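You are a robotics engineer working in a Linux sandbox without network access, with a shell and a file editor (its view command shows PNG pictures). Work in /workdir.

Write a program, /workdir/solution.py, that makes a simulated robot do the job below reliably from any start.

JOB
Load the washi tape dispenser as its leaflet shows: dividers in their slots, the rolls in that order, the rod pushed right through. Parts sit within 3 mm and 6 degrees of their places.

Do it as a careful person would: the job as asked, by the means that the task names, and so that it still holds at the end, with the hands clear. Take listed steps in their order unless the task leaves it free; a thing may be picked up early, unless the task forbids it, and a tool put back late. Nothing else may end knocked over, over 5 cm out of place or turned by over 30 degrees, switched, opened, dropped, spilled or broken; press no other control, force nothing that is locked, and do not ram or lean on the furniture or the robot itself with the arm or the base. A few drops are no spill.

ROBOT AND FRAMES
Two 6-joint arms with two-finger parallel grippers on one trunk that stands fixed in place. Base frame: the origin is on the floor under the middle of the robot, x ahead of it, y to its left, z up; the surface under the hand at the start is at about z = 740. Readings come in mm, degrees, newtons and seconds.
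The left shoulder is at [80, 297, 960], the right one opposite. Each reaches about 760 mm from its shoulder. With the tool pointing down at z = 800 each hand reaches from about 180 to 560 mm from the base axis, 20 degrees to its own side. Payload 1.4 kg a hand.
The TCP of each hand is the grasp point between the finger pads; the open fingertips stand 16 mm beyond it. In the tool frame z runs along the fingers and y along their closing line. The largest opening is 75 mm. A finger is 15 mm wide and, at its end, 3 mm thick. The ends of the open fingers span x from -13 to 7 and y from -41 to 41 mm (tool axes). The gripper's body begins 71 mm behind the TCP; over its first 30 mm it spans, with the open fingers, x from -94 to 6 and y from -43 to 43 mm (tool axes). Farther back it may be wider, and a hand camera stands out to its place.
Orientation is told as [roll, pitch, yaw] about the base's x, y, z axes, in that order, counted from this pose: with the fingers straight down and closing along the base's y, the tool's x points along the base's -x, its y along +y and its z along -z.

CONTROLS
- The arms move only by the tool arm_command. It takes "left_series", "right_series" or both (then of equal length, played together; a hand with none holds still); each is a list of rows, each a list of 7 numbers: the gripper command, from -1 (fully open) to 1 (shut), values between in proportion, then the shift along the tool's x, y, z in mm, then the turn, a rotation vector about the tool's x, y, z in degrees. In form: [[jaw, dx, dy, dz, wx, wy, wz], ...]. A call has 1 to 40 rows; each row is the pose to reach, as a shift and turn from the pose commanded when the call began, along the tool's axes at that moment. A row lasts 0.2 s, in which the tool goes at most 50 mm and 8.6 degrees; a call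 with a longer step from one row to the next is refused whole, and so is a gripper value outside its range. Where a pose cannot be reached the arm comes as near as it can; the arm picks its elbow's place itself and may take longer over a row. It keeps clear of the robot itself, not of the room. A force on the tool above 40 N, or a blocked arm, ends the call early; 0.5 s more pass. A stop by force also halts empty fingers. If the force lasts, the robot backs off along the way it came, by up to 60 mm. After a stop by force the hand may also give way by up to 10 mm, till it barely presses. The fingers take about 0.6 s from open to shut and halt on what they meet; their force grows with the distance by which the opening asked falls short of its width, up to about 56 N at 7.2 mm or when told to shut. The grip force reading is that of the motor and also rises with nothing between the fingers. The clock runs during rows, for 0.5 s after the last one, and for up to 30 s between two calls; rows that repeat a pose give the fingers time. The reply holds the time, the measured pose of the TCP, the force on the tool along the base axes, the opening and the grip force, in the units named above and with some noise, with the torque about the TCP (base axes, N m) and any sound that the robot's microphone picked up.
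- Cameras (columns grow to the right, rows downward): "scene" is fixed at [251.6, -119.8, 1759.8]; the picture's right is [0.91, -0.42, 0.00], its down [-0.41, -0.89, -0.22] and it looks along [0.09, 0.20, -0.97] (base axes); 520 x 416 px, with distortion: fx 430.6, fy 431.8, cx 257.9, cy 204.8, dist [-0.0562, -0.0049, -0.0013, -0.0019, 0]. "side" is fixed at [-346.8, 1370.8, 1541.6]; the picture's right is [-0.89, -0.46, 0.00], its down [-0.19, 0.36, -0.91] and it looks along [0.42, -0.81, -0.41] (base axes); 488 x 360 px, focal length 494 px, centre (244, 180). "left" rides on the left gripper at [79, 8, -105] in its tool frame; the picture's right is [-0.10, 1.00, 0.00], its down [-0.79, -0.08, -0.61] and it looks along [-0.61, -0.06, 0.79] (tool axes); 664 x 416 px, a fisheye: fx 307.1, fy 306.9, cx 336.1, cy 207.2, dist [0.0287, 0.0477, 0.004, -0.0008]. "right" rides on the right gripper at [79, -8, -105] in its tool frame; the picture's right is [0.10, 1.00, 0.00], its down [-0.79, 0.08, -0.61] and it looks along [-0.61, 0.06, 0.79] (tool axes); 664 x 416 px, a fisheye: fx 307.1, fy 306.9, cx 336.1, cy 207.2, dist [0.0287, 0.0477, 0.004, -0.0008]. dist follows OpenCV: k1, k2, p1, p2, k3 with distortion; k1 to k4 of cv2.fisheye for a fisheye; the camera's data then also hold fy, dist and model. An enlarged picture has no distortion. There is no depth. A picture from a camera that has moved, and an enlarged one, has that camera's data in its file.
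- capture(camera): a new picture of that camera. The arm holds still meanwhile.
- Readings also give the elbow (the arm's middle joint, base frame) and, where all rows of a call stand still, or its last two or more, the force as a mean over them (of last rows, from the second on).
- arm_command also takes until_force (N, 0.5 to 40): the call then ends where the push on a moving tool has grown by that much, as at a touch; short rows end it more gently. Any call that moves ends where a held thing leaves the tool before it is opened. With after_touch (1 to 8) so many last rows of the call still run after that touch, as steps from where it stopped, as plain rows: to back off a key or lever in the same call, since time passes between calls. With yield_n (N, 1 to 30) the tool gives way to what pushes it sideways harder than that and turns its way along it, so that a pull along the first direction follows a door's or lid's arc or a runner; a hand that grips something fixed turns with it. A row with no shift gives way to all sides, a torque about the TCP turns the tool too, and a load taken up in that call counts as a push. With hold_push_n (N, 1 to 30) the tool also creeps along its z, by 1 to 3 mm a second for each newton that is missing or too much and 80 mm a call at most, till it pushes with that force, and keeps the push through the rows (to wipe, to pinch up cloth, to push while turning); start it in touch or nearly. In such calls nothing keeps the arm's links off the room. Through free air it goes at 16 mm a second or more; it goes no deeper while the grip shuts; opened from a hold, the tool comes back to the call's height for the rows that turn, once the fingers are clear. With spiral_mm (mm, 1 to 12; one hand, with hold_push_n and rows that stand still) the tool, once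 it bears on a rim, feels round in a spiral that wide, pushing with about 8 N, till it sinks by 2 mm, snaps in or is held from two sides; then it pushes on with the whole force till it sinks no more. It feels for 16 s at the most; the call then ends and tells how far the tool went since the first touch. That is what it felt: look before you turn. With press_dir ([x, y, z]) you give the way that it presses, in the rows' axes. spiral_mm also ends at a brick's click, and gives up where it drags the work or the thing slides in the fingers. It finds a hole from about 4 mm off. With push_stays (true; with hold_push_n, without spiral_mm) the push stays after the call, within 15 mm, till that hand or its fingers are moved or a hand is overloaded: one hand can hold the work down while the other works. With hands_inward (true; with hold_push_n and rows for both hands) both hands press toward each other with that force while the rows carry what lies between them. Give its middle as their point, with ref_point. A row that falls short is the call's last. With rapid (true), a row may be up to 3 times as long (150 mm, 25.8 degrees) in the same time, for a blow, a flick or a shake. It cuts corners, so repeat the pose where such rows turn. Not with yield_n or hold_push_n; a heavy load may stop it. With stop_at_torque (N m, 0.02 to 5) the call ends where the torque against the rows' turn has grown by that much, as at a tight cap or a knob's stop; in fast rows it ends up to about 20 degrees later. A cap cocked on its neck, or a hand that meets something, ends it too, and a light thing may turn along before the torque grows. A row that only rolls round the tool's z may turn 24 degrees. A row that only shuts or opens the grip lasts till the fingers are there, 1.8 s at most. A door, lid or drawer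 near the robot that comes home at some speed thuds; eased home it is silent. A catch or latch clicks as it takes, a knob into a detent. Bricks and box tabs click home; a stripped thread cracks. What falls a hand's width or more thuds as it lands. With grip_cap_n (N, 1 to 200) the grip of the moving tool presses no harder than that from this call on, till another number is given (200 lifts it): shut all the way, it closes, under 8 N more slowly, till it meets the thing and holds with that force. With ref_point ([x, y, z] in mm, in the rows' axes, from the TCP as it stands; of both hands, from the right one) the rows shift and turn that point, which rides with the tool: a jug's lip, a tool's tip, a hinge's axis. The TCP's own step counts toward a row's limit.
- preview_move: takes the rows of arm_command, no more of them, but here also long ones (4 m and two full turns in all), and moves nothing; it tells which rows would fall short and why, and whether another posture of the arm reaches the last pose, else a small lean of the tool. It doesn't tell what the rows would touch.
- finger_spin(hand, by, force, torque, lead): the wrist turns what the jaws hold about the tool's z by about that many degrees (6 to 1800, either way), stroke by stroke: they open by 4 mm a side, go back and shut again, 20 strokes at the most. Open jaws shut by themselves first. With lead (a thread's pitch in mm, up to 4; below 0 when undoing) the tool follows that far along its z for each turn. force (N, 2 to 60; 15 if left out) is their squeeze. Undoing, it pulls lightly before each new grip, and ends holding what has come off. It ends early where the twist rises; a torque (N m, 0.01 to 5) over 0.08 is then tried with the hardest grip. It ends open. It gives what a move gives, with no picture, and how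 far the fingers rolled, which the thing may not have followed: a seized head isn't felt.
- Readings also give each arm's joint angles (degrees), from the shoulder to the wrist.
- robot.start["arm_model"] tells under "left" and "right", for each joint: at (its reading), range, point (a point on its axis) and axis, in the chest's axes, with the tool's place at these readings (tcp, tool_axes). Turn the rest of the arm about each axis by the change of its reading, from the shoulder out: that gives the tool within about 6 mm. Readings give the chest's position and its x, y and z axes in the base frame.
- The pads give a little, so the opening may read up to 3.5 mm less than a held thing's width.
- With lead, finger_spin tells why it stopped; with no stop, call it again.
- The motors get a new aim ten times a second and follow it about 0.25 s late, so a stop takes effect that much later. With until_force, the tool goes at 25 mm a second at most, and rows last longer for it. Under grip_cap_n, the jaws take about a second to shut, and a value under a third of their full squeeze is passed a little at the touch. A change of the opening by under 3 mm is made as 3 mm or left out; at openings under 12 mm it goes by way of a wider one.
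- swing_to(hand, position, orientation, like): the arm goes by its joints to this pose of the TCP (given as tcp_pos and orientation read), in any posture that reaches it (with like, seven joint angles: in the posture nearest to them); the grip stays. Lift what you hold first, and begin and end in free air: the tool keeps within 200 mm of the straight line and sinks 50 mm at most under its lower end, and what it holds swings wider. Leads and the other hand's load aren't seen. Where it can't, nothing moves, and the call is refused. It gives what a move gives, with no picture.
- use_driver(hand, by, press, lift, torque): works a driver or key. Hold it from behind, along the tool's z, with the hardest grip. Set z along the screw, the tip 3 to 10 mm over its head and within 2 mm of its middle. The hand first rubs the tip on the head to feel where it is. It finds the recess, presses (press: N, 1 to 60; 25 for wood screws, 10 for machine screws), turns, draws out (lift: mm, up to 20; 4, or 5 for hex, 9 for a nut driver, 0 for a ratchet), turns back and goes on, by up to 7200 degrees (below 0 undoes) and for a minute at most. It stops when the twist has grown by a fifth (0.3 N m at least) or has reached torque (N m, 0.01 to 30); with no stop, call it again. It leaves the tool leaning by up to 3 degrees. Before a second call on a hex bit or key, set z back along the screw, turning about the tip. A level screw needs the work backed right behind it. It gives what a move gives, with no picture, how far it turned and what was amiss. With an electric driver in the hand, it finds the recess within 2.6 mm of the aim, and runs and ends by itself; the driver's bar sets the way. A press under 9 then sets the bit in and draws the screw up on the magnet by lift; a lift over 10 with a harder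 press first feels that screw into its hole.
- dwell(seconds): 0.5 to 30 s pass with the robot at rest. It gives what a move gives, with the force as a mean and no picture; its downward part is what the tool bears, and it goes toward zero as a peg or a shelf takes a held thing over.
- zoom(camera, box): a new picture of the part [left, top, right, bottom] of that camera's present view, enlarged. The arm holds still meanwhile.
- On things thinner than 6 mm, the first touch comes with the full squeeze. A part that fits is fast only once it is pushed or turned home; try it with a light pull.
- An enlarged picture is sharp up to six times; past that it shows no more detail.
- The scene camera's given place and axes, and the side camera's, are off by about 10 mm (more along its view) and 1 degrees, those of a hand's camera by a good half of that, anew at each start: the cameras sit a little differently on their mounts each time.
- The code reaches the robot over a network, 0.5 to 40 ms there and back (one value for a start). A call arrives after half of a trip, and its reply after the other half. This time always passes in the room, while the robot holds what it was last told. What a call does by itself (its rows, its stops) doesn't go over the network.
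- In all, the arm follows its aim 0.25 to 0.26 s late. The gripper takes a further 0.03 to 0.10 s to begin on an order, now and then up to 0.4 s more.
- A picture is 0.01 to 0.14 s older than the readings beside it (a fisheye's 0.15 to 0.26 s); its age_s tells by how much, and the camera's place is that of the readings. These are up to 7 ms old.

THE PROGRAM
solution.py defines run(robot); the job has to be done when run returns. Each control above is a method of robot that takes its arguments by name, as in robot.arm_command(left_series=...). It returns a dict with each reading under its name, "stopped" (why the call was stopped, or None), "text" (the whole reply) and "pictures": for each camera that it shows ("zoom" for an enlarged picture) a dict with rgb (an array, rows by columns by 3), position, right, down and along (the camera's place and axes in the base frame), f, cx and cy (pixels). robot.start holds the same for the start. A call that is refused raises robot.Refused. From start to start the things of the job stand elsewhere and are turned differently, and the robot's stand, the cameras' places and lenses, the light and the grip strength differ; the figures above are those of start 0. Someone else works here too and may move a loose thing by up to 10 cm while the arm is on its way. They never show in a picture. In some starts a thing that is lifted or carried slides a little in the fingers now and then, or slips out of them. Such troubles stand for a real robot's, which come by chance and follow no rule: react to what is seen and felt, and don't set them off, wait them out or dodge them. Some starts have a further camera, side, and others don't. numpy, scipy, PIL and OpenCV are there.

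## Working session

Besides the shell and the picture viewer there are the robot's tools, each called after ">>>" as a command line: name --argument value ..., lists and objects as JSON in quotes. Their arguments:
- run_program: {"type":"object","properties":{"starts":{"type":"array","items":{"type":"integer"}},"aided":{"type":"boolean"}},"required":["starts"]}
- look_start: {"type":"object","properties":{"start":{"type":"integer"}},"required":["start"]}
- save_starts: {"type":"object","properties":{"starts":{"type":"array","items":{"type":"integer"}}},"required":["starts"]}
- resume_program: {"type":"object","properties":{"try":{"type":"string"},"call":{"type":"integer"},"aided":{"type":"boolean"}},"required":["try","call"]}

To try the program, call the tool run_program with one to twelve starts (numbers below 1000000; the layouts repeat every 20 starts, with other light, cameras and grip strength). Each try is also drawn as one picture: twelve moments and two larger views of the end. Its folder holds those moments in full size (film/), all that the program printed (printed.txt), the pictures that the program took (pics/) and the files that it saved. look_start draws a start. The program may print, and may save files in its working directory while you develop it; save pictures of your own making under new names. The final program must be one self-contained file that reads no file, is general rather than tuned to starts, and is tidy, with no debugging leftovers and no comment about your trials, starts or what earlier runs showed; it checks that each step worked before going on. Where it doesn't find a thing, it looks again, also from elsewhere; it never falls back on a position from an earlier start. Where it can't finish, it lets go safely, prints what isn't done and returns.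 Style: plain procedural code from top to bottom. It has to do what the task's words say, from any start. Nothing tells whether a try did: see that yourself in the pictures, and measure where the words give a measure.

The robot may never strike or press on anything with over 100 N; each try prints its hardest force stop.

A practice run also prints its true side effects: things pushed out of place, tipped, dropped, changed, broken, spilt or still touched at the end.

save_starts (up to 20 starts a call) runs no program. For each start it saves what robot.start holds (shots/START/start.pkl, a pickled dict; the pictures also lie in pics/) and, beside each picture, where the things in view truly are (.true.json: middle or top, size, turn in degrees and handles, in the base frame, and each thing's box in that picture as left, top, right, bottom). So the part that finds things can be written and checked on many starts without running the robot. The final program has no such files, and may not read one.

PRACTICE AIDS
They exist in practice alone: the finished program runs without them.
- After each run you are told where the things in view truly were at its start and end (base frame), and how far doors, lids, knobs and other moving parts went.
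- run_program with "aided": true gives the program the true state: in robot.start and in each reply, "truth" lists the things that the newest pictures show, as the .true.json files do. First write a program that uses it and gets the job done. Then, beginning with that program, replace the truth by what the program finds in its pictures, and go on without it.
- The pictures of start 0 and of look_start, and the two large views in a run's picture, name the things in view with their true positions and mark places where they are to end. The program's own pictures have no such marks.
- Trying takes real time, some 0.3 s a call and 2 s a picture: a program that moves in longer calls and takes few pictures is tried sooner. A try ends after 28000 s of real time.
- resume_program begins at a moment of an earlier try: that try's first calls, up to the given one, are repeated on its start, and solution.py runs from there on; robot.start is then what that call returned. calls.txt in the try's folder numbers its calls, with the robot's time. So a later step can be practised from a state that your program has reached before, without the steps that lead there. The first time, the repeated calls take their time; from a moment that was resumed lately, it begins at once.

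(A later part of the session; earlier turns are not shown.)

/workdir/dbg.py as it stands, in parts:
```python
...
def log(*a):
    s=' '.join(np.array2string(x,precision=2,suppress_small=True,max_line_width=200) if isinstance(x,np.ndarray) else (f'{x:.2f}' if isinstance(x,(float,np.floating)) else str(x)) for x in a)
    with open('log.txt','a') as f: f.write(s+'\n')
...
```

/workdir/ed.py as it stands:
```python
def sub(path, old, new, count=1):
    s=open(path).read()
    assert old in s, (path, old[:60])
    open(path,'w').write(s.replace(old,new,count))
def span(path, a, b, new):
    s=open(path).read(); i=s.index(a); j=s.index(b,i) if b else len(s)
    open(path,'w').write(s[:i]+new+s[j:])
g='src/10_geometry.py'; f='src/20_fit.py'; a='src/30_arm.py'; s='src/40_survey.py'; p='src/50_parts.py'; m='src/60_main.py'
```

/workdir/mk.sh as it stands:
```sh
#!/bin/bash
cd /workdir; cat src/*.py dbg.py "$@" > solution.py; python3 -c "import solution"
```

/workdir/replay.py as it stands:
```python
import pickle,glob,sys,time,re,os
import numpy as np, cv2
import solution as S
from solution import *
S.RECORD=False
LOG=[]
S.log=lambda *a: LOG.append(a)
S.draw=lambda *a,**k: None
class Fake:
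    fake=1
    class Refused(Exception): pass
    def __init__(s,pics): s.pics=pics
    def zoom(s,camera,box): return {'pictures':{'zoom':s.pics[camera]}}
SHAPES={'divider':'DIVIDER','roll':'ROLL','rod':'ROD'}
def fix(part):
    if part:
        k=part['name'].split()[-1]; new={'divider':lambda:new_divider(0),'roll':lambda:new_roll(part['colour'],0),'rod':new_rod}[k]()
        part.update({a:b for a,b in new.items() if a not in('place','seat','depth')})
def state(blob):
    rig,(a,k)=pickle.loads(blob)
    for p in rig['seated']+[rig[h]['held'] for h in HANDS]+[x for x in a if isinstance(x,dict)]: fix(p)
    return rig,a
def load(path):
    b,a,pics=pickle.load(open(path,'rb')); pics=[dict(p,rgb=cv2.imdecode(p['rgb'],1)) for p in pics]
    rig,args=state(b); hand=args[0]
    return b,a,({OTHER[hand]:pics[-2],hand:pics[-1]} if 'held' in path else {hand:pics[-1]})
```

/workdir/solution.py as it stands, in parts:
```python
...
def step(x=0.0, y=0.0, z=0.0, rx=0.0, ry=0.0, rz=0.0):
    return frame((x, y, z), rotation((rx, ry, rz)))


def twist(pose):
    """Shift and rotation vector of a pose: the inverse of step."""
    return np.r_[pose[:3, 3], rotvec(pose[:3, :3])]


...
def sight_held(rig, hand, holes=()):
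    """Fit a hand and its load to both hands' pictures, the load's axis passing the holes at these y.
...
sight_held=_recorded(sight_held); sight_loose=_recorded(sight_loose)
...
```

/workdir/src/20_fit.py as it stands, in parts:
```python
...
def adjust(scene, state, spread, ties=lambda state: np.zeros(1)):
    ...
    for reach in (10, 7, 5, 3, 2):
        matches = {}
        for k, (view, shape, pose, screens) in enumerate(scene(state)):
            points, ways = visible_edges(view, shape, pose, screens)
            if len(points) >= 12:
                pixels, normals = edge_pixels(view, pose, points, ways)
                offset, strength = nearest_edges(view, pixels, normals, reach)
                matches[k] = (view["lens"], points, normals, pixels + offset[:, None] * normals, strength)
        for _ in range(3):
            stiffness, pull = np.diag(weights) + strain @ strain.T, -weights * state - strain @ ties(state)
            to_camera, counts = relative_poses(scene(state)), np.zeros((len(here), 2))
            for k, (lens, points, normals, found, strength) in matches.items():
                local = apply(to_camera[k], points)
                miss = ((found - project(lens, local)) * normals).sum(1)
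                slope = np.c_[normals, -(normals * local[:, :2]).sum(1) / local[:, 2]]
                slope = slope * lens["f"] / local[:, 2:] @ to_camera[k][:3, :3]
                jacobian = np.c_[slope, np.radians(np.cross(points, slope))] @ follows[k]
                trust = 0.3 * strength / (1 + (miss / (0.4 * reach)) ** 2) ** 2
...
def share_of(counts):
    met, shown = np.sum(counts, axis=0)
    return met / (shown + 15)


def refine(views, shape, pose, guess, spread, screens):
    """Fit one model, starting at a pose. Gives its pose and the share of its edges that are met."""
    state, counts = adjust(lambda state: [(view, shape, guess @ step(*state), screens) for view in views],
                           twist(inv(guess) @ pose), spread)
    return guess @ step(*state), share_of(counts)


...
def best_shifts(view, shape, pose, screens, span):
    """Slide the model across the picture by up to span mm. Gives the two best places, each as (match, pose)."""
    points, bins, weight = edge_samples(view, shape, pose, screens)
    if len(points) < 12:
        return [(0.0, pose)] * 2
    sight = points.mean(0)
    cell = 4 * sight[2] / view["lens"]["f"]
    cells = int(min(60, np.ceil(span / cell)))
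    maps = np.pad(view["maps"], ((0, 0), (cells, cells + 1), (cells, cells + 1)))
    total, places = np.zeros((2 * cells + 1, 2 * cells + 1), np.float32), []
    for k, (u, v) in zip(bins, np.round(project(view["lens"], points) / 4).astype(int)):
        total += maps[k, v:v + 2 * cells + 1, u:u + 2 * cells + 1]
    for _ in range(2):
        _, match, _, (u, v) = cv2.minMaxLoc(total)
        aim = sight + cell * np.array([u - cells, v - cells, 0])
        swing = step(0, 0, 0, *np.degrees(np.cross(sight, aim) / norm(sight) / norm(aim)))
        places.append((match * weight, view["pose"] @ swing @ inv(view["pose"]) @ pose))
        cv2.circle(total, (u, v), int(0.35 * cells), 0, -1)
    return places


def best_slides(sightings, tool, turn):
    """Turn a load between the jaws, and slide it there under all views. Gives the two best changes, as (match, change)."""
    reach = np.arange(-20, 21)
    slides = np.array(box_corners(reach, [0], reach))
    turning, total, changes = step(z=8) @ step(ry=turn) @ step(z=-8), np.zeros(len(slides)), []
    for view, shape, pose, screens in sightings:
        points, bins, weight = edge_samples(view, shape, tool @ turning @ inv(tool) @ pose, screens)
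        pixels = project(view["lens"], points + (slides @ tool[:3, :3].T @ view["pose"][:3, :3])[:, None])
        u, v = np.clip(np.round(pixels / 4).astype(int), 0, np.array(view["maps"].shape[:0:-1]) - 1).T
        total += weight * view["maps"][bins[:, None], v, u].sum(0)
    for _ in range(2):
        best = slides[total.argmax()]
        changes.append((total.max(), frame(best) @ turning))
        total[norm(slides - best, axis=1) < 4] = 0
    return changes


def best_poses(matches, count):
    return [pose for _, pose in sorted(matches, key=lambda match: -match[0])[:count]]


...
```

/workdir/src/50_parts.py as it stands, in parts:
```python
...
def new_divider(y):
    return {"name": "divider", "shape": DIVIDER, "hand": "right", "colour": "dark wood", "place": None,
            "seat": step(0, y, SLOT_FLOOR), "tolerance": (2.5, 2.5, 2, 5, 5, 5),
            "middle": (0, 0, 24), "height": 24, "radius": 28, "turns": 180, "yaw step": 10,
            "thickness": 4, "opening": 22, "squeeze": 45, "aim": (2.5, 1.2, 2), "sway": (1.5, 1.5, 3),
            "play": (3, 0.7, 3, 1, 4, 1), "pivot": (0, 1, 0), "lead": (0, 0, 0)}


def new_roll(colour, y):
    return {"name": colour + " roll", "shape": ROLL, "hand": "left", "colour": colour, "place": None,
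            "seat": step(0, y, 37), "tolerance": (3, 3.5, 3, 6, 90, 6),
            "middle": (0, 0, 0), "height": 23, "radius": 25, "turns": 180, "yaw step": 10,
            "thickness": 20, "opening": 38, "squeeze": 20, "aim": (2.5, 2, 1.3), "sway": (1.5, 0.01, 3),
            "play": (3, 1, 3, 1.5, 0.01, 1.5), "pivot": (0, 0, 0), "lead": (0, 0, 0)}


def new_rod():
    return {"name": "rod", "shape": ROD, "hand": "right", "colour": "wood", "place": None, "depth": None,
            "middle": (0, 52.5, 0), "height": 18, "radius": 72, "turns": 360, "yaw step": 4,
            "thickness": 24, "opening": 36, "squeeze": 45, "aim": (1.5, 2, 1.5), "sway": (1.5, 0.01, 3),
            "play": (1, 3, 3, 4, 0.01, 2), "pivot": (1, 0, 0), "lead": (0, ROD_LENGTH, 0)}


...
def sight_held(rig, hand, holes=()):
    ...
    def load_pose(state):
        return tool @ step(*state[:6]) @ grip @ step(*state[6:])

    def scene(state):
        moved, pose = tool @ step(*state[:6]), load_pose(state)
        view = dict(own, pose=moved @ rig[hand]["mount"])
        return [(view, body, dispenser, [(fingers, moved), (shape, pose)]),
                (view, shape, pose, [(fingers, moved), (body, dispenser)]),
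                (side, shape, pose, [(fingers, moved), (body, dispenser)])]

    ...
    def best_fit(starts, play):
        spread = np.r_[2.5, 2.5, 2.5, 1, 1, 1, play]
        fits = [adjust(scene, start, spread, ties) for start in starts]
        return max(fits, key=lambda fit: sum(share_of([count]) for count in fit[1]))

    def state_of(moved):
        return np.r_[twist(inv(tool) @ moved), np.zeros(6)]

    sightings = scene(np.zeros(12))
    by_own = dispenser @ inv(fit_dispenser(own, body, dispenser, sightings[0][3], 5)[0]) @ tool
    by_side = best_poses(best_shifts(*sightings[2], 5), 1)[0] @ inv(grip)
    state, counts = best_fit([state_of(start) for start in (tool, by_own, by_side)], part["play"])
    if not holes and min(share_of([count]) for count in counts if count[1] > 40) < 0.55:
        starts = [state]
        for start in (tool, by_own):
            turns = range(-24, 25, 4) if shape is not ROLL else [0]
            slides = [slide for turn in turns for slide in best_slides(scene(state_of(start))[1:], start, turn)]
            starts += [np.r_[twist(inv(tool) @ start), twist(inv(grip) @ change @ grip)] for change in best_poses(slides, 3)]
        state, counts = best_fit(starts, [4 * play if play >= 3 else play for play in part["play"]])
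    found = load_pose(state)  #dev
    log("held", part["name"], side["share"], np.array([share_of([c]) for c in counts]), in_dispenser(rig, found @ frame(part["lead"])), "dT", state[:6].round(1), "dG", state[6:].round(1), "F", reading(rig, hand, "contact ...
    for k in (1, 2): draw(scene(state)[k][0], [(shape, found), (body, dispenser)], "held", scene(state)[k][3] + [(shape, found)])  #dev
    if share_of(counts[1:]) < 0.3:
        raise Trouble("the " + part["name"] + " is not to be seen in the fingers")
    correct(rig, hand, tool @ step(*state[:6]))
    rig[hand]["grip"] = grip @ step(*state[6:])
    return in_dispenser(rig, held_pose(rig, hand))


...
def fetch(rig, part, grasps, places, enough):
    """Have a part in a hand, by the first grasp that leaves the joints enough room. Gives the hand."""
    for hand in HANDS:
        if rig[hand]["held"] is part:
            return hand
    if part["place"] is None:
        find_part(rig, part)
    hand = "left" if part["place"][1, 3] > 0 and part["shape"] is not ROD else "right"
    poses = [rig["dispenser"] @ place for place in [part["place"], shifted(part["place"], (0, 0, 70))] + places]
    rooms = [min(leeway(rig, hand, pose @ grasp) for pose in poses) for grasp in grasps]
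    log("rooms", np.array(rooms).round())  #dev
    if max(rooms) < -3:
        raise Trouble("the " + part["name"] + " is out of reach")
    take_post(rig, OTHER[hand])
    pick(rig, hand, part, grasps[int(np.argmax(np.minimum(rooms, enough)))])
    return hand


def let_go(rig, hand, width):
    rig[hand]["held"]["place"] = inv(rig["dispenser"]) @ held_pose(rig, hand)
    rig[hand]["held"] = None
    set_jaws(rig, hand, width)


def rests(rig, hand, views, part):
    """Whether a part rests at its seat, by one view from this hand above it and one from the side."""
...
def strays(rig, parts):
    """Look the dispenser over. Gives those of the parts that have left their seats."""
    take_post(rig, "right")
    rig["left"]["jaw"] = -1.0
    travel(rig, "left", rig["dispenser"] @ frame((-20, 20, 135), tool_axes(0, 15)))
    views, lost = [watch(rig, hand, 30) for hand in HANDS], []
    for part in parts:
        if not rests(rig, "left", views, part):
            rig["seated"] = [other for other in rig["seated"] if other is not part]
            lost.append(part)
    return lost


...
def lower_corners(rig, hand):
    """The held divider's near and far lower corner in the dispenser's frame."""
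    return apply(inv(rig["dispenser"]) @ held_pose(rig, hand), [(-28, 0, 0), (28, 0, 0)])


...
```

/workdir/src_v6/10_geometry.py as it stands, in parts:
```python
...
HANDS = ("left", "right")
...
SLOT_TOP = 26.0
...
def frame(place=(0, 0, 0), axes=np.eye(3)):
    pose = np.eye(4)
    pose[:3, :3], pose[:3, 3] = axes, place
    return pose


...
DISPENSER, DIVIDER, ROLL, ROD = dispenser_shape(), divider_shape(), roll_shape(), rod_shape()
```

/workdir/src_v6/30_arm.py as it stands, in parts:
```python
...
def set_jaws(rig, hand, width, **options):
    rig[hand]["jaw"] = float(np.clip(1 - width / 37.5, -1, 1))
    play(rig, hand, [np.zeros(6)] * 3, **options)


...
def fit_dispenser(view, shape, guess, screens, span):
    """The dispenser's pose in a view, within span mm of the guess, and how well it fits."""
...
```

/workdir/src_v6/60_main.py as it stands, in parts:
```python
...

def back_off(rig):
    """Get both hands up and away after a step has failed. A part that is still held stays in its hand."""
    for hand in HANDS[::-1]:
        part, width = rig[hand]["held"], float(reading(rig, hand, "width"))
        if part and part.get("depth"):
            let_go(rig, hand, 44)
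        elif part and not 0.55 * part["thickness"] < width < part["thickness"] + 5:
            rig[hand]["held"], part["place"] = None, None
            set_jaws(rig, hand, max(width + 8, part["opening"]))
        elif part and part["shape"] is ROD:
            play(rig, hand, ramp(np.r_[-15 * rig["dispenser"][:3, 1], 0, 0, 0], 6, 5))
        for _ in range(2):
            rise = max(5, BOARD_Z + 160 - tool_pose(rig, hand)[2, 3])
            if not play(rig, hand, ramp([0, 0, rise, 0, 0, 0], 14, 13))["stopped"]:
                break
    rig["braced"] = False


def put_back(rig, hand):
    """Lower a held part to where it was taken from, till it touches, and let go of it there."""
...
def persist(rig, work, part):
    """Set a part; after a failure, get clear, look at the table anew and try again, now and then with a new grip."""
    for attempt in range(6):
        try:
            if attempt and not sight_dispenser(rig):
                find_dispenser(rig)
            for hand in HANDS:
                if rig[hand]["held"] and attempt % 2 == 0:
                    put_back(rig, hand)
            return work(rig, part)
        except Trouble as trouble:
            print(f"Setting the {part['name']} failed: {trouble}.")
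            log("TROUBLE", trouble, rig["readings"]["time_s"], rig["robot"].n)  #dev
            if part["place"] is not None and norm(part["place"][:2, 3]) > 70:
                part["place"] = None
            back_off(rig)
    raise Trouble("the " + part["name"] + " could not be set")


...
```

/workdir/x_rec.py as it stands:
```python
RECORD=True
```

```bash
cd /workdir && cat > t18.py <<'EOF'
import glob,re,numpy as np,collections
rows=[]
for d in sorted(glob.glob('runs/02[3-9]*')):
    try: L=open(d+'/log.txt').read().splitlines()
    except: continue
    for line in L:
        m=re.match(r'held (?:\w+ )?(roll|divider|rod) \S+ \[(.*?)\] \[(.*?)\].* (\d+)$',line.strip())
        if m:
            sh=np.array(m[2].split(),float); t=np.array(m[3].split(),float)
            if len(sh)==3: rows.append((d[5:],m[1] if m[1]!='rod' else ('rod in' if t[1]>-58 else 'rod out'),sh,t,int(m[4])))
print(len(rows))
for k in ('divider','roll','rod out','rod in'):
    x=np.array([r[2] for r in rows if r[1]==k]); print(k,len(x)); print(np.percentile(x,[0,0.5,1,2,5,10,50],axis=0).round(2).T)
    if k!='rod in':
        for r in rows:
            if r[1]==k and r[2][1:].min()<0.46: print('   ',r[0],r[2],r[3].round(1),r[4])
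EOF
python3 t18.py | cut -c1-150 | head -90
```

```text
1494
divider 622
[[0.17 0.31 0.39 0.4  0.61 0.63 0.67]
 [0.33 0.34 0.4  0.5  0.58 0.62 0.71]
 [0.15 0.4  0.42 0.45 0.49 0.51 0.57]]
    025_start51 [0.66 0.8  0.45] [-1.9  0.8 26.3  0.5  4.7  2.1] 50
    025_start51 [0.68 0.85 0.41] [ 0.3  1.8 24.9  0.2  4.1  0.2] 52
    025_start51 [0.67 0.8  0.45] [ 0.2  0.7 20.9 -1.2  4.2  2.6] 54
    025_start54 [0.64 0.42 0.6 ] [ 0.1 -0.1  7.9  0.4  0.2 -0. ] 51
    025_start54 [0.62 0.39 0.49] [ -2.4 -26.1  30.    3.2   5.8  -3.6] 70
    025_start54 [0.62 0.39 0.47] [ -1.6 -27.3  30.1  -0.6   3.7   0.7] 74
    025_start54 [0.66 0.59 0.43] [ -1.3 -34.7  29.9  -2.    3.8  -0.3] 76
    025_start54 [0.67 0.65 0.41] [ -1.3 -34.3  30.2  -1.    4.6  -0.8] 78
    025_start54 [0.67 0.66 0.43] [ -1.2 -34.2  30.3  -1.    4.7  -0.2] 80
    025_start54 [0.65 0.51 0.45] [ -2.4 -28.4  30.8  -0.2   4.9   0.8] 82
    025_start54 [0.65 0.45 0.53] [ -0.7 -23.7  20.6  -3.3   5.5   3.8] 93
    025_start54 [0.67 0.34 0.54] [ -0.2 -24.2   9.7   0.1  -0.2   1.1] 95
    025_start54 [0.67 0.33 0.55] [ -0.1 -24.6   9.6  -0.3  -0.3   0.7] 97
    025_start54 [0.67 0.33 0.57] [  0.  -24.5   9.6   0.1  -0.1   0.8] 99
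    025_start54 [0.66 0.34 0.56] [  0.2 -23.9  10.2   0.3   0.2   1.9] 101
    025_start54 [0.68 0.35 0.54] [  0.4 -24.3   9.9   0.2  -0.    1.2] 103
    027_start76 [0.64 0.67 0.44] [  0.4 -26.2  25.2   0.8   4.7  -0.6] 83
    028_start54 [0.7  0.68 0.42] [11.4 28.8 82.7  0.8 -0.7  0.7] 12
    028_start54 [0.69 0.71 0.31] [-1.4 26.7 58.6 -1.1  4.  -0.1] 14
    028_start54 [0.68 0.68 0.4 ] [-8.9 30.  35.2  0.1 -7.8  0.4] 16
    028_start54 [0.17 0.62 0.39] [-2.3 13.9 25.3 -1.3 17.6  0.4] 18
    028_start54 [0.19 0.76 0.15] [22.6 62.1 60.6  7.4  0.2  0. ] 20
    028_start54 [0.65 0.53 0.44] [-7.7 42.5 26.6  3.  -8.   0.4] 24
roll 503
[[0.23 0.28 0.32 0.57 0.61 0.63 0.67]
 [0.06 0.25 0.37 0.45 0.55 0.6  0.71]
 [0.07 0.18 0.32 0.48 0.55 0.59 0.74]]
    025_start50 [0.62 0.39 0.7 ] [-0.1 13.  49.8  0.  -0.1 -0.7] 115
    025_start51 [0.46 0.45 0.79] [ 4.  18.9 90.6  1.  -1.5  0.3] 112
    025_start53 [0.67 0.43 0.8 ] [ 0.4 14.7 83.6  0.1  0.4  0.1] 132
    025_start56 [0.67 0.33 0.7 ] [21.3 42.9 76.5 -2.1 -7.   0.4] 98
    025_start56 [0.7  0.25 0.64] [23.6 39.1 76.7 -0.1 -5.   0.9] 100
    025_start56 [0.65 0.25 0.3 ] [-14.2  34.5  36.6  -1.8   3.8  -1. ] 102
    025_start56 [0.65 0.06 0.32] [-14.6  33.7  33.2   9.4   6.7  -4.8] 104
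    025_start56 [0.75 0.44 0.07] [ 4.2 52.4 96.1  3.6  1.1 -0.1] 106
    025_start56 [0.74 0.25 0.21] [ 3.4 49.2 89.  -1.3  0.7 -2.4] 108
    025_start56 [0.75 0.37 0.11] [ 8.  51.8 93.9  4.8  1.  -0.1] 110
    025_start56 [0.76 0.38 0.15] [ 7.4 53.6 96.1  0.7  0.6  1.3] 112
    027_start56 [0.68 0.77 0.45] [-0.5 13.3 48.  -0.1 -0.1  0.2] 121
    027_start57 [0.69 0.74 0.42] [-0.1 43.4 46.9  0.1 -0.3  0.1] 88
rod out 187
[[0.3  0.32 0.33 0.34 0.4  0.45 0.58]
 [0.69 0.73 0.73 0.75 0.77 0.81 0.9 ]
 [0.53 0.65 0.66 0.67 0.68 0.7  0.76]]
rod in 182
[[0.29 0.31 0.32 0.34 0.35 0.37 0.5 ]
 [0.58 0.61 0.61 0.62 0.63 0.65 0.85]
 [0.07 0.08 0.08 0.09 0.12 0.13 0.72]]
```

```bash
cd /workdir && cat > e2.py <<'EOF'
from ed import *
sub(p,'''    if not holes and min(share_of([count]) for count in counts if count[1] > 40) < 0.55:
        starts = [state]
''','''    if not holes and (worst_share(counts) < 0.55 or np.abs(state).max() > 1.5):
        starts = [state]
''')
sub(p,'''    if share_of(counts[1:]) < 0.3:
''','''    if share_of(counts[1:]) < 0.3 or (not holes and worst_share(counts[1:]) < 0.35):
''')
sub(f,'''def refine(views''','''def worst_share(counts):
    return min([share_of([count]) for count in counts if count[1] > 40], default=0.0)


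def refine(views''')
span(p,'''    for part in parts:
        if not rests(rig, "left", views, part):''','''    return lost''','''    for part in parts:
        rig["seated"] = [other for other in rig["seated"] if other is not part]
        (rig["seated"] if rests(rig, "left", views, part) else lost).append(part)
''')
sub(p,'Gives those of the parts that have left their seats.','Gives those of the parts that are not at their seats.')
sub(m,'''    """Get both hands up and away after a step has failed. A part that is still held stays in its hand."""''',
'''    """Get both hands up and away after a step has failed. A held part comes along unless it may be stuck."""''')
sub(m,'''            let_go(rig, hand, 44)
''','''            let_go(rig, hand, 44)
        elif part and part["shape"] is DIVIDER and lower_corners(rig, hand)[:, 2].mean() < SLOT_TOP - 4:
            let_go(rig, hand, 15)
''')
sub(m,'''            rig[hand]["held"], part["place"] = None, None
            set_jaws(rig, hand, max(width + 8, part["opening"]))
''','''            let_go(rig, hand, max(width + 8, part["opening"]))
''')
span(m,'''            for hand in HANDS:
                if rig[hand]["held"] and attempt % 2 == 0:''','''            return work''','''            holders = [hand for hand in HANDS if rig[hand]["held"]]
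            if holders and attempt % 2 == 0:
                put_back(rig, holders[0])
            if attempt and not holders and "seat" in part and not strays(rig, [part]):
                return
''')
sub(m,'''            if part["place"] is not None and norm(part["place"][:2, 3]) > 70:
                part["place"] = None
            back_off(rig)
''','''            back_off(rig)
            part["place"] = None
''')
EOF
python3 e2.py && ./mk.sh x_rec.py && export OMP_NUM_THREADS=1 && time python3 t16.py 10 10 2 30
```

```text
[(('divider', 'WRONG'), 1), (('divider', 'ok'), 48), (('rod', 'WRONG'), 3), (('rod', 'ok'), 32), (('roll', 'ok'), 48)] time 1.3636363636363635
start63/r176 rod 36 0 WRONG [0.66 0.81 0.72] [-0.8  2.9  1.   0.1  0.  -0.3] 2.2
start64/r079 divider 8 0 WRONG [0.65 0.42 0.62] [ -0.   -0.4 -14.1   0.    0.3  -0.9] 1.7
start64/r201 rod 38 68 WRONG [0.44 0.4  0.18] [-0.  -2.9 -0.1  0.1  0.  -0. ] 0.6
start65/r170 rod 84 0 WRONG [0.65 0.69 0.73] [-2.  -5.3  3.4 -0.2  0.  -0.5] 2.0
div high 13 [0.63 0.64 0.55] [0.7  0.74 0.66]
div low 35 [0.6  0.58 0.53] [0.68 0.69 0.59]
roll high 30 [0.6  0.49 0.72] [0.67 0.72 0.79]
roll low 18 [0.62 0.6  0.55] [0.66 0.69 0.65]
rod out 14 [0.33 0.75 0.65] [0.55 0.89 0.74]
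rod in 18 [0.32 0.64 0.08] [0.5  0.86 0.71]
real	1m33.428s
user	2m55.456s
sys	0m5.045s
```

```bash
cd /workdir && cat > t19.py <<'EOF'
from replay import *
import solution as S
path=glob.glob('runs/029*start64/r079*')[0]
b,a,pics=load(path); rig,args=state(b); true,_=state(a); hand=args[0]; part=rig[hand]['held']
rng=np.random.default_rng(79); ang=rng.uniform(0,2*np.pi)
d=step(10*np.cos(ang),0,10*np.sin(ang))@step(z=8)@step(ry=rng.uniform(-10,10))@step(z=-8); print(twist(d))
rig[hand]['grip']=d@true[hand]['grip']
orig=S.adjust
def spy(scene,state,spread,*a):
    r=orig(scene,state,spread,*a)
    if len(state)==12: print('    ',state.round(1),'->',r[0].round(1),np.array([share_of([c]) for c in r[1]]).round(2),r[1][:,1])
    return r
S.adjust=spy; rig['robot']=Fake(pics); print(S.sight_held(rig,*args))
cv2.imwrite('/tmp/a.png',np.hstack([cv2.resize(p['rgb'],(500,500)) for p in pics.values()])[:,:,::-1])
EOF
python3 t19.py | tr -s ' '
```

```text
[ 9.94280627 0. -4.75014157 0. -8.56754786 0. ]
 [ 0. -0. 0. -0. -0. -0. 0. 0. 0. 0. 0. 0.] -> [ 0.5 0.5 -0.9 -0. 0.1 -0.1 -1.6 -0.4 -0.9 -0.2 3.4 1. ] [0.65 0.33 0.39] [577. 142. 107.]
 [ 0.5 0.5 -0.9 0.1 0. -0.1 0. 0. 0. 0. 0. 0. ] -> [ 0.5 0.5 -0.9 0. 0.1 -0.1 -1.6 -0.4 -0.8 -0.2 3.4 0.9] [0.65 0.33 0.38] [577. 141. 107.]
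 [ 2.2 2.3 4.2 -0.6 0.1 0.3 0. 0. 0. 0. 0. 0. ] -> [ 2.3 0.8 2.7 0. -0.3 -0.1 -1. -0.1 0.2 0.1 2.8 1.4] [0.27 0.36 0.36] [565. 129. 99.]
 [ 0.5 0.5 -0.9 -0. 0.1 -0.1 -1.6 -0.4 -0.9 -0.2 3.4 1. ] -> [ 0.5 0.5 -0.9 0. 0. -0.1 -1.7 -0.4 -1. -0.2 3.5 1. ] [0.65 0.33 0.4 ] [577. 143. 108.]
 [ 0. -0. 0. -0. -0. -0. 5.4 0. -14.3 0. 4. 0. ] -> [ 0.5 0.5 -0.9 0. 0. -0.1 4.4 -0.4 -14.5 0.1 6.8 -1.1] [0.65 0.42 0.4 ] [577. 116. 85.]
 [ 0. -0. 0. -0. -0. -0. 11.4 0. -14.4 0. -0. -0. ] -> [ 0.5 0.5 -0.9 0. 0. -0.1 4.5 -0.3 -15.3 0.1 9.2 -1.3] [0.65 0.44 0.55] [577. 115. 64.]
 [ 0. -0. 0. -0. -0. -0. 2.6 0. -14.3 0. 8. 0. ] -> [ 0.5 0.5 -0.9 0. 0. -0.1 2.7 -0.4 -15. 0.1 8.8 -0.8] [0.65 0.42 0.62] [577. 113. 67.]
 [ 0.5 0.5 -0.9 0.1 0. -0.1 12.4 -0. -14.1 0. -0. -0. ] -> [ 0.5 0.5 -0.9 0. 0. -0.1 6. -0.3 -15.2 0.1 7.6 -1.3] [0.65 0.44 0.41] [578. 115. 68.]
 [ 0.5 0.5 -0.9 0.1 0. -0.1 2.9 0. -15.2 0. 8. 0. ] -> [ 0.5 0.5 -0.9 0. 0. -0.1 2.6 -0.4 -15.1 0.1 8.9 -0.9] [0.65 0.42 0.62] [577. 116. 67.]
 [ 0.5 0.5 -0.9 0.1 0. -0.1 6.4 0. -14.1 0. 4. 0. ] -> [ 0.5 0.5 -0.9 0. 0. -0.1 4.4 -0.4 -14.5 0.1 6.8 -1.1] [0.65 0.43 0.4 ] [577. 115. 85.]
[ 0.07012522 -29.14599073 -6.38993459 0.05903875 0.55978487
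 -0.63013489]
```

View /tmp/a.png

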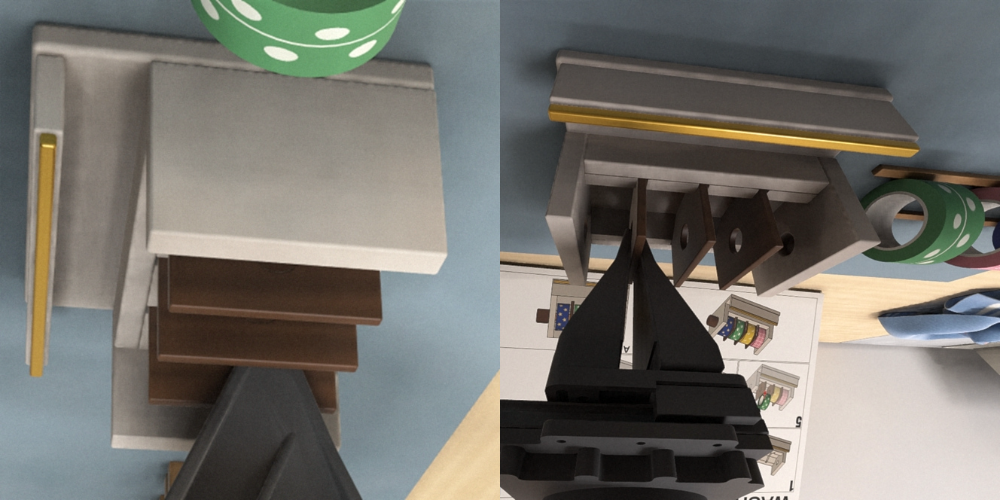

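```bash
cd /workdir && cat > e3.py <<'EOF'
from ed import *
span(p,'''    sightings = scene(np.zeros(12))
    by_own''','''    found = load_pose(state)  #dev''','''    sightings = scene(np.zeros(12))
    seen, share = fit_dispenser(own, body, dispenser, sightings[0][3], 5)
    by_own = dispenser @ inv(seen) @ tool
    by_side = best_poses(best_shifts(*sightings[2], 5), 1)[0] @ inv(grip)
    state, counts = best_fit([state_of(start) for start in (tool, by_own, by_side)], part["play"])
    if not holes and (worst_share(counts) < 0.55 or np.abs(state).max() > 1.5):
        start = by_own if share > 0.5 else tool
        turns = [0] if shape is ROLL else range(-24, 25, 4)
        slides = [slide for turn in turns for slide in best_slides(scene(state_of(start))[1:], start, turn)]
        starts = [state_of(start, inv(grip) @ change @ grip) for change in best_poses(slides, 6)]
        state, counts = best_fit([state] + starts, [4 * play if play >= 3 else play for play in part["play"]])
''')
sub(p,'''    def state_of(moved):
        return np.r_[twist(inv(tool) @ moved), np.zeros(6)]''','''    def state_of(moved, slid=frame()):
        return np.r_[twist(inv(tool) @ moved), twist(slid)]''')
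sub(f,'''def best_slides(sightings, tool, turn):
    """Turn a load between the jaws, and slide it there under all views. Gives the two best changes, as (match, change)."""''','''def best_slides(sightings, tool, turn):
    """Turn a load between the jaws, and slide it there under all views. Gives the best changes, as (match, change)."""''')
sub(f,'''    for _ in range(2):
        best = slides''','''    for _ in range(3):
        best = slides''')
sub(p,'''"play": (3, 0.7, 3, 1, 4, 1), "pivot": (0, 1, 0), ''','''"play": (3, 0.7, 3, 1, 4, 1), ''')
sub(p,'''"pivot": (0, 0, 0), ''','')
sub(p,'''"pivot": (1, 0, 0), ''','')
EOF
python3 e3.py && ./mk.sh x_rec.py && export OMP_NUM_THREADS=1 && time python3 t16.py 12 14 2 30
```

```text
[(('divider', 'ok'), 49), (('rod', 'WRONG'), 3), (('rod', 'ok'), 32), (('roll', 'ok'), 48)] time 1.083333333333333
start63/r184 rod 38 0 WRONG [0.48 0.62 0.53] [-2.6 11.   4.4 -2.2  0.  -1.2] 1.5
start64/r201 rod 38 68 WRONG [0.44 0.4  0.17] [-0.  -3.7 -0.1  0.1  0.  -0. ] 0.6
start65/r170 rod 84 0 WRONG [0.65 0.76 0.73] [-1.9 -5.7  3.3 -0.4  0.  -0.5] 1.6
div high 13 [0.63 0.64 0.55] [0.7  0.74 0.66]
div low 36 [0.6  0.58 0.53] [0.68 0.69 0.6 ]
roll high 30 [0.6  0.49 0.72] [0.67 0.72 0.79]
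roll low 18 [0.62 0.6  0.55] [0.66 0.69 0.65]
rod out 14 [0.4  0.72 0.66] [0.55 0.89 0.74]
rod in 18 [0.32 0.44 0.09] [0.5  0.82 0.7 ]
real	1m14.064s
user	2m20.254s
sys	0m2.951s
```

```bash
cd /workdir && cat > e4.py <<'EOF'
from ed import *
sub(p,'''        turns = [0] if shape is ROLL else range(-24, 25, 4)
        slides = [slide for turn in turns for''','''        slides = [slide for turn in part["swivels"] for''')
sub(p,'''"play": (3, 0.7, 3, 1, 4, 1), ''','''"play": (3, 0.7, 3, 1, 4, 1), "swivels": range(-24, 25, 4), ''')
sub(p,'''"play": (3, 1, 3, 1.5, 0.01, 1.5), ''','''"play": (3, 1, 3, 1.5, 0.01, 1.5), "swivels": [0], ''')
sub(p,'''"play": (1, 3, 3, 4, 0.01, 2), ''','''"play": (1, 3, 3, 4, 0.01, 2), "swivels": range(-20, 21, 2), ''')
EOF
python3 e4.py && ./mk.sh x_rec.py && export OMP_NUM_THREADS=1 && python3 t16.py 12 14 2 30 | head -5; df -h . | tail -1; du -sh runs; cat sm lg
```

```text
[(('divider', 'ok'), 49), (('rod', 'WRONG'), 4), (('rod', 'ok'), 31), (('roll', 'ok'), 48)] time 1.1204545454545454
start63/r176 rod 36 0 WRONG [0.65 0.81 0.72] [-0.8  2.9  1.   0.1  0.  -0.3] 2.0
start63/r184 rod 38 0 WRONG [0.32 0.63 0.68] [ 0.7 -2.7 -1.   0.3  0.   0.3] 1.9
start64/r201 rod 38 68 WRONG [0.44 0.4  0.17] [-0.  -3.7 -0.1  0.1  0.  -0. ] 0.6
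start65/r170 rod 84 0 WRONG [0.65 0.76 0.73] [-1.9 -5.7  3.3 -0.4  0.  -0.5] 1.9
/dev/vda        252G  8.6G   73G  11% /
6.9G	runs
#!/bin/bash
# summary of the latest runs' logs
for s in "$@"; do d=$(ls -d /workdir/runs/*_start$s | tail -1); echo "== $d"; grep -E "^(RESULT|braced|TROUBLE|NOTE)" $d/log.txt | sed 's/  */ /g; s/\[ /[/g; s/ \]/]/g' | cut -c1-150; grep "  push" $d/log.txt | awk '{printf "%d:%d ", $2, $3} END {print ""}'; done
#!/bin/bash
d=$(ls -d /workdir/runs/*_start$1 | tail -1); echo $d; sed 's/  */ /g; s/\[ /[/g; s/ \]/]/g' $d/log.txt
```

>>> run_program --starts '[66,67,68,69,70,71,72,73]'

```text
start 66: the program ran to its end; ended at 536 s after 507 calls; force stops 1, the hardest at 40 N; side effects: none; picture: runs/030_start66/film.png
truly, at the start (base frame, mm): wooden divider middle [434.0, -204.0, 772.0], turned -90.0 degrees; wooden divider middle [434.0, -244.0, 772.0], turned -90.0 degrees; wooden divider middle [434.0, -284.0, 772.0], turned -90.0 degrees; pink washi roll middle [404.0, 192.0, 771.0], turned 0.0 degrees; yellow washi roll middle [404.0, 296.0, 771.0], turned 0.0 degrees; green washi roll middle [404.0, 140.0, 771.0], turned 0.0 degrees; blue washi roll middle [404.0, 244.0, 771.0], turned 0.0 degrees; knobbed rod middle [299.0, -241.0, 766.0], turned 1.0 degrees; tape project board middle [384.0, -4.0, 753.0], turned -90.0 degrees; tape dispenser middle [400.0, 16.0, 776.0], turned -90.0 degrees; dispenser leaflet middle [654.0, 28.0, 873.0], turned -94.0 degrees
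truly, at the end (base frame, mm): wooden divider middle [420.0, 12.0, 780.0], turned -92.0 degrees; wooden divider middle [421.0, 41.0, 780.0], turned -92.0 degrees; wooden divider middle [419.0, -17.0, 780.0], turned -92.0 degrees; pink washi roll middle [420.0, 55.0, 785.0], turned 178.0 degrees; yellow washi roll middle [419.0, 28.0, 785.0], turned -2.0 degrees; green washi roll middle [418.0, -1.0, 785.0], turned -2.0 degrees; blue washi roll middle [418.0, -31.0, 785.0], turned 178.0 degrees; knobbed rod middle [419.0, 0.0, 785.0], turned -2.0 degrees; tape project board middle [385.0, -5.0, 753.0], turned -90.0 degrees; tape dispenser middle [405.0, 13.0, 776.0], turned -92.0 degrees; dispenser leaflet middle [654.0, 28.0, 873.0], turned -94.0 degrees
Done: the dispenser holds its dividers, the rolls pink, yellow, green, blue and the rod.

start 67: the program ran to its end; ended at 509 s after 494 calls; force stops 0; side effects: none; picture: runs/030_start67/film.png
truly, at the start (base frame, mm): wooden divider middle [384.0, -254.0, 772.0], turned -90.0 degrees; wooden divider middle [384.0, -294.0, 772.0], turned -90.0 degrees; wooden divider middle [384.0, -334.0, 772.0], turned -90.0 degrees; pink washi roll middle [354.0, 142.0, 771.0], turned 0.0 degrees; yellow washi roll middle [354.0, 246.0, 771.0], turned 0.0 degrees; green washi roll middle [354.0, 90.0, 771.0], turned 0.0 degrees; blue washi roll middle [354.0, 194.0, 771.0], turned 0.0 degrees; knobbed rod middle [249.0, -291.0, 766.0], turned 1.0 degrees; tape dispenser middle [350.0, -34.0, 776.0], turned -90.0 degrees; tape project board middle [334.0, -54.0, 753.0], turned -90.0 degrees; dispenser leaflet middle [658.0, -118.0, 873.0], turned -77.0 degrees
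truly, at the end (base frame, mm): wooden divider middle [370.0, -14.0, 780.0], turned -91.0 degrees; wooden divider middle [369.0, -43.0, 780.0], turned -91.0 degrees; wooden divider middle [369.0, -71.0, 780.0], turned -91.0 degrees; pink washi roll middle [370.0, 2.0, 785.0], turned -2.0 degrees; yellow washi roll middle [369.0, -29.0, 785.0], turned -1.0 degrees; green washi roll middle [368.0, -58.0, 785.0], turned 179.0 degrees; blue washi roll middle [367.0, -86.0, 785.0], turned 179.0 degrees; knobbed rod middle [368.0, -55.0, 785.0], turned -1.0 degrees; tape dispenser middle [355.0, -42.0, 776.0], turned -91.0 degrees; tape project board middle [335.0, -56.0, 753.0], turned -90.0 degrees; dispenser leaflet middle [658.0, -118.0, 873.0], turned -77.0 degrees
Done: the dispenser holds its dividers, the rolls pink, yellow, green, blue and the rod.

start 68: the program ran to its end; ended at 572 s after 538 calls; force stops 0; side effects: none; picture: runs/030_start68/film.png
truly, at the start (base frame, mm): wooden divider middle [434.0, -304.0, 772.0], turned -90.0 degrees; wooden divider middle [434.0, -344.0, 772.0], turned -90.0 degrees; wooden divider middle [434.0, -384.0, 772.0], turned -90.0 degrees; pink washi roll middle [404.0, 92.0, 771.0], turned 0.0 degrees; yellow washi roll middle [404.0, 196.0, 771.0], turned 0.0 degrees; green washi roll middle [404.0, 40.0, 771.0], turned 0.0 degrees; blue washi roll middle [404.0, 144.0, 771.0], turned 0.0 degrees; knobbed rod middle [299.0, -341.0, 766.0], turned 1.0 degrees; tape project board middle [384.0, -104.0, 753.0], turned -90.0 degrees; tape dispenser middle [400.0, -84.0, 776.0], turned -90.0 degrees; dispenser leaflet middle [706.0, -65.0, 873.0], turned -88.0 degrees
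truly, at the end (base frame, mm): wooden divider middle [419.0, -88.0, 780.0], turned -93.0 degrees; wooden divider middle [417.0, -116.0, 780.0], turned -93.0 degrees; wooden divider middle [421.0, -59.0, 780.0], turned -93.0 degrees; pink washi roll middle [421.0, -44.0, 785.0], turned 176.0 degrees; yellow washi roll middle [419.0, -73.0, 785.0], turned -3.0 degrees; green washi roll middle [418.0, -102.0, 785.0], turned -4.0 degrees; blue washi roll middle [416.0, -129.0, 785.0], turned -4.0 degrees; knobbed rod middle [417.0, -100.0, 785.0], turned -3.0 degrees; tape project board middle [386.0, -105.0, 753.0], turned -90.0 degrees; tape dispenser middle [405.0, -87.0, 776.0], turned -93.0 degrees; dispenser leaflet middle [706.0, -65.0, 873.0], turned -88.0 degrees
Done: the dispenser holds its dividers, the rolls pink, yellow, green, blue and the rod.

start 69: the program ran to its end; ended at 530 s after 505 calls; force stops 0; side effects: none; picture: runs/030_start69/film.png
truly, at the start (base frame, mm): wooden divider middle [484.0, -154.0, 772.0], turned -90.0 degrees; wooden divider middle [484.0, -194.0, 772.0], turned -90.0 degrees; wooden divider middle [484.0, -234.0, 772.0], turned -90.0 degrees; pink washi roll middle [454.0, 242.0, 771.0], turned 0.0 degrees; yellow washi roll middle [454.0, 346.0, 771.0], turned 0.0 degrees; green washi roll middle [454.0, 190.0, 771.0], turned 0.0 degrees; blue washi roll middle [454.0, 294.0, 771.0], turned 0.0 degrees; knobbed rod middle [349.0, -191.0, 766.0], turned 1.0 degrees
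truly, at the end (base frame, mm): wooden divider middle [472.0, 62.0, 780.0], turned -92.0 degrees; wooden divider middle [471.0, 33.0, 780.0], turned -92.0 degrees; wooden divider middle [472.0, 90.0, 780.0], turned -92.0 degrees; pink washi roll middle [472.0, 105.0, 785.0], turned 0.0 degrees; yellow washi roll middle [472.0, 76.0, 785.0], turned 0.0 degrees; green washi roll middle [471.0, 47.0, 785.0], turned -1.0 degrees; blue washi roll middle [470.0, 17.0, 785.0], turned -2.0 degrees; knobbed rod middle [471.0, 49.0, 785.0], turned -2.0 degrees
Done: the dispenser holds its dividers, the rolls pink, yellow, green, blue and the rod.

start 70: the program ran to its end; ended at 588 s after 524 calls; force stops 0; side effects: none; picture: runs/030_start70/film.png
truly, at the start (base frame, mm): wooden divider middle [384.0, -254.0, 772.0], turned -90.0 degrees; wooden divider middle [384.0, -294.0, 772.0], turned -90.0 degrees; wooden divider middle [384.0, -334.0, 772.0], turned -90.0 degrees; pink washi roll middle [354.0, 142.0, 771.0], turned 0.0 degrees; yellow washi roll middle [354.0, 246.0, 771.0], turned 0.0 degrees; green washi roll middle [354.0, 90.0, 771.0], turned 0.0 degrees; blue washi roll middle [354.0, 194.0, 771.0], turned 0.0 degrees; knobbed rod middle [249.0, -291.0, 766.0], turned 1.0 degrees; tape dispenser middle [350.0, -34.0, 776.0], turned -90.0 degrees; tape project board middle [334.0, -54.0, 753.0], turned -90.0 degrees; dispenser leaflet middle [659.0, 31.0, 873.0], turned -105.0 degrees
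truly, at the end (base frame, mm): wooden divider middle [371.0, -37.0, 780.0], turned -91.0 degrees; wooden divider middle [371.0, -9.0, 780.0], turned -91.0 degrees; wooden divider middle [370.0, -67.0, 780.0], turned -91.0 degrees; pink washi roll middle [371.0, 5.0, 785.0], turned -1.0 degrees; yellow washi roll middle [371.0, -23.0, 785.0], turned -1.0 degrees; green washi roll middle [370.0, -52.0, 785.0], turned -2.0 degrees; blue washi roll middle [369.0, -81.0, 785.0], turned -1.0 degrees; knobbed rod middle [370.0, -50.0, 785.0], turned -1.0 degrees; tape dispenser middle [356.0, -37.0, 776.0], turned -91.0 degrees; tape project board middle [336.0, -55.0, 753.0], turned -90.0 degrees; dispenser leaflet middle [659.0, 31.0, 873.0], turned -105.0 degrees
Done: the dispenser holds its dividers, the rolls pink, yellow, green, blue and the rod.

start 71: the program ran to its end; ended at 640 s after 569 calls; force stops 0; side effects: none; picture: runs/030_start71/film.png
truly, at the start (base frame, mm): wooden divider middle [384.0, -154.0, 772.0], turned -90.0 degrees; wooden divider middle [384.0, -194.0, 772.0], turned -90.0 degrees; wooden divider middle [384.0, -234.0, 772.0], turned -90.0 degrees; pink washi roll middle [354.0, 242.0, 771.0], turned 0.0 degrees; yellow washi roll middle [354.0, 346.0, 771.0], turned 0.0 degrees; green washi roll middle [354.0, 190.0, 771.0], turned 0.0 degrees; blue washi roll middle [354.0, 294.0, 771.0], turned 0.0 degrees; knobbed rod middle [249.0, -191.0, 766.0], turned 1.0 degrees; tape dispenser middle [350.0, 66.0, 776.0], turned -90.0 degrees; tape project board middle [334.0, 46.0, 753.0], turned -90.0 degrees; dispenser leaflet middle [627.0, 141.0, 873.0], turned -96.0 degrees
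truly, at the end (base frame, mm): wooden divider middle [369.0, 61.0, 780.0], turned -93.0 degrees; wooden divider middle [368.0, 32.0, 780.0], turned -93.0 degrees; wooden divider middle [370.0, 90.0, 780.0], turned -93.0 degrees; pink washi roll middle [371.0, 105.0, 785.0], turned 177.0 degrees; yellow washi roll middle [370.0, 76.0, 785.0], turned 177.0 degrees; green washi roll middle [369.0, 47.0, 785.0], turned 177.0 degrees; blue washi roll middle [368.0, 18.0, 785.0], turned -3.0 degrees; knobbed rod middle [369.0, 48.0, 785.0], turned -3.0 degrees; tape project board middle [336.0, 45.0, 753.0], turned -90.0 degrees; tape dispenser middle [355.0, 61.0, 776.0], turned -93.0 degrees; dispenser leaflet middle [627.0, 141.0, 873.0], turned -96.0 degrees
Setting the green roll failed: the green roll is not where it was.
Setting the green roll failed: the green roll is not where it was.
Done: the dispenser holds its dividers, the rolls pink, yellow, green, blue and the rod.

start 72: the program ran to its end; ended at 565 s after 520 calls; force stops 1, the hardest at 40 N; side effects: none; picture: runs/030_start72/film.png
truly, at the start (base frame, mm): wooden divider middle [484.0, -254.0, 772.0], turned -90.0 degrees; wooden divider middle [484.0, -294.0, 772.0], turned -90.0 degrees; wooden divider middle [484.0, -334.0, 772.0], turned -90.0 degrees; pink washi roll middle [454.0, 142.0, 771.0], turned 0.0 degrees; yellow washi roll middle [454.0, 246.0, 771.0], turned 0.0 degrees; green washi roll middle [454.0, 90.0, 771.0], turned 0.0 degrees; blue washi roll middle [454.0, 194.0, 771.0], turned 0.0 degrees; knobbed rod middle [349.0, -291.0, 766.0], turned 1.0 degrees
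truly, at the end (base frame, mm): wooden divider middle [474.0, -38.0, 780.0], turned -91.0 degrees; wooden divider middle [474.0, -67.0, 780.0], turned -91.0 degrees; wooden divider middle [475.0, -9.0, 780.0], turned -91.0 degrees; pink washi roll middle [474.0, 4.0, 785.0], turned 0.0 degrees; yellow washi roll middle [474.0, -24.0, 785.0], turned 0.0 degrees; green washi roll middle [474.0, -52.0, 785.0], turned 179.0 degrees; blue washi roll middle [473.0, -80.0, 785.0], turned -2.0 degrees; knobbed rod middle [474.0, -50.0, 785.0], turned -1.0 degrees
Done: the dispenser holds its dividers, the rolls pink, yellow, green, blue and the rod.

start 73: the program ran to its end; ended at 603 s after 569 calls; force stops 0; side effects: none; picture: runs/030_start73/film.png
truly, at the start (base frame, mm): wooden divider middle [534.0, -204.0, 772.0], turned -90.0 degrees; wooden divider middle [534.0, -244.0, 772.0], turned -90.0 degrees; wooden divider middle [534.0, -284.0, 772.0], turned -90.0 degrees; pink washi roll middle [504.0, 192.0, 771.0], turned 0.0 degrees; yellow washi roll middle [504.0, 296.0, 771.0], turned 0.0 degrees; green washi roll middle [504.0, 140.0, 771.0], turned 0.0 degrees; blue washi roll middle [504.0, 244.0, 771.0], turned 0.0 degrees; knobbed rod middle [399.0, -241.0, 766.0], turned 1.0 degrees
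truly, at the end (base frame, mm): wooden divider middle [521.0, 39.0, 780.0], turned -94.0 degrees; wooden divider middle [519.0, 10.0, 780.0], turned -94.0 degrees; wooden divider middle [517.0, -18.0, 780.0], turned -94.0 degrees; pink washi roll middle [521.0, 55.0, 785.0], turned -5.0 degrees; yellow washi roll middle [520.0, 27.0, 785.0], turned -4.0 degrees; green washi roll middle [517.0, -4.0, 785.0], turned -4.0 degrees; blue washi roll middle [516.0, -32.0, 785.0], turned -4.0 degrees; knobbed rod middle [518.0, -2.0, 785.0], turned -4.0 degrees
Done: the dispenser holds its dividers, the rolls pink, yellow, green, blue and the rod.
```

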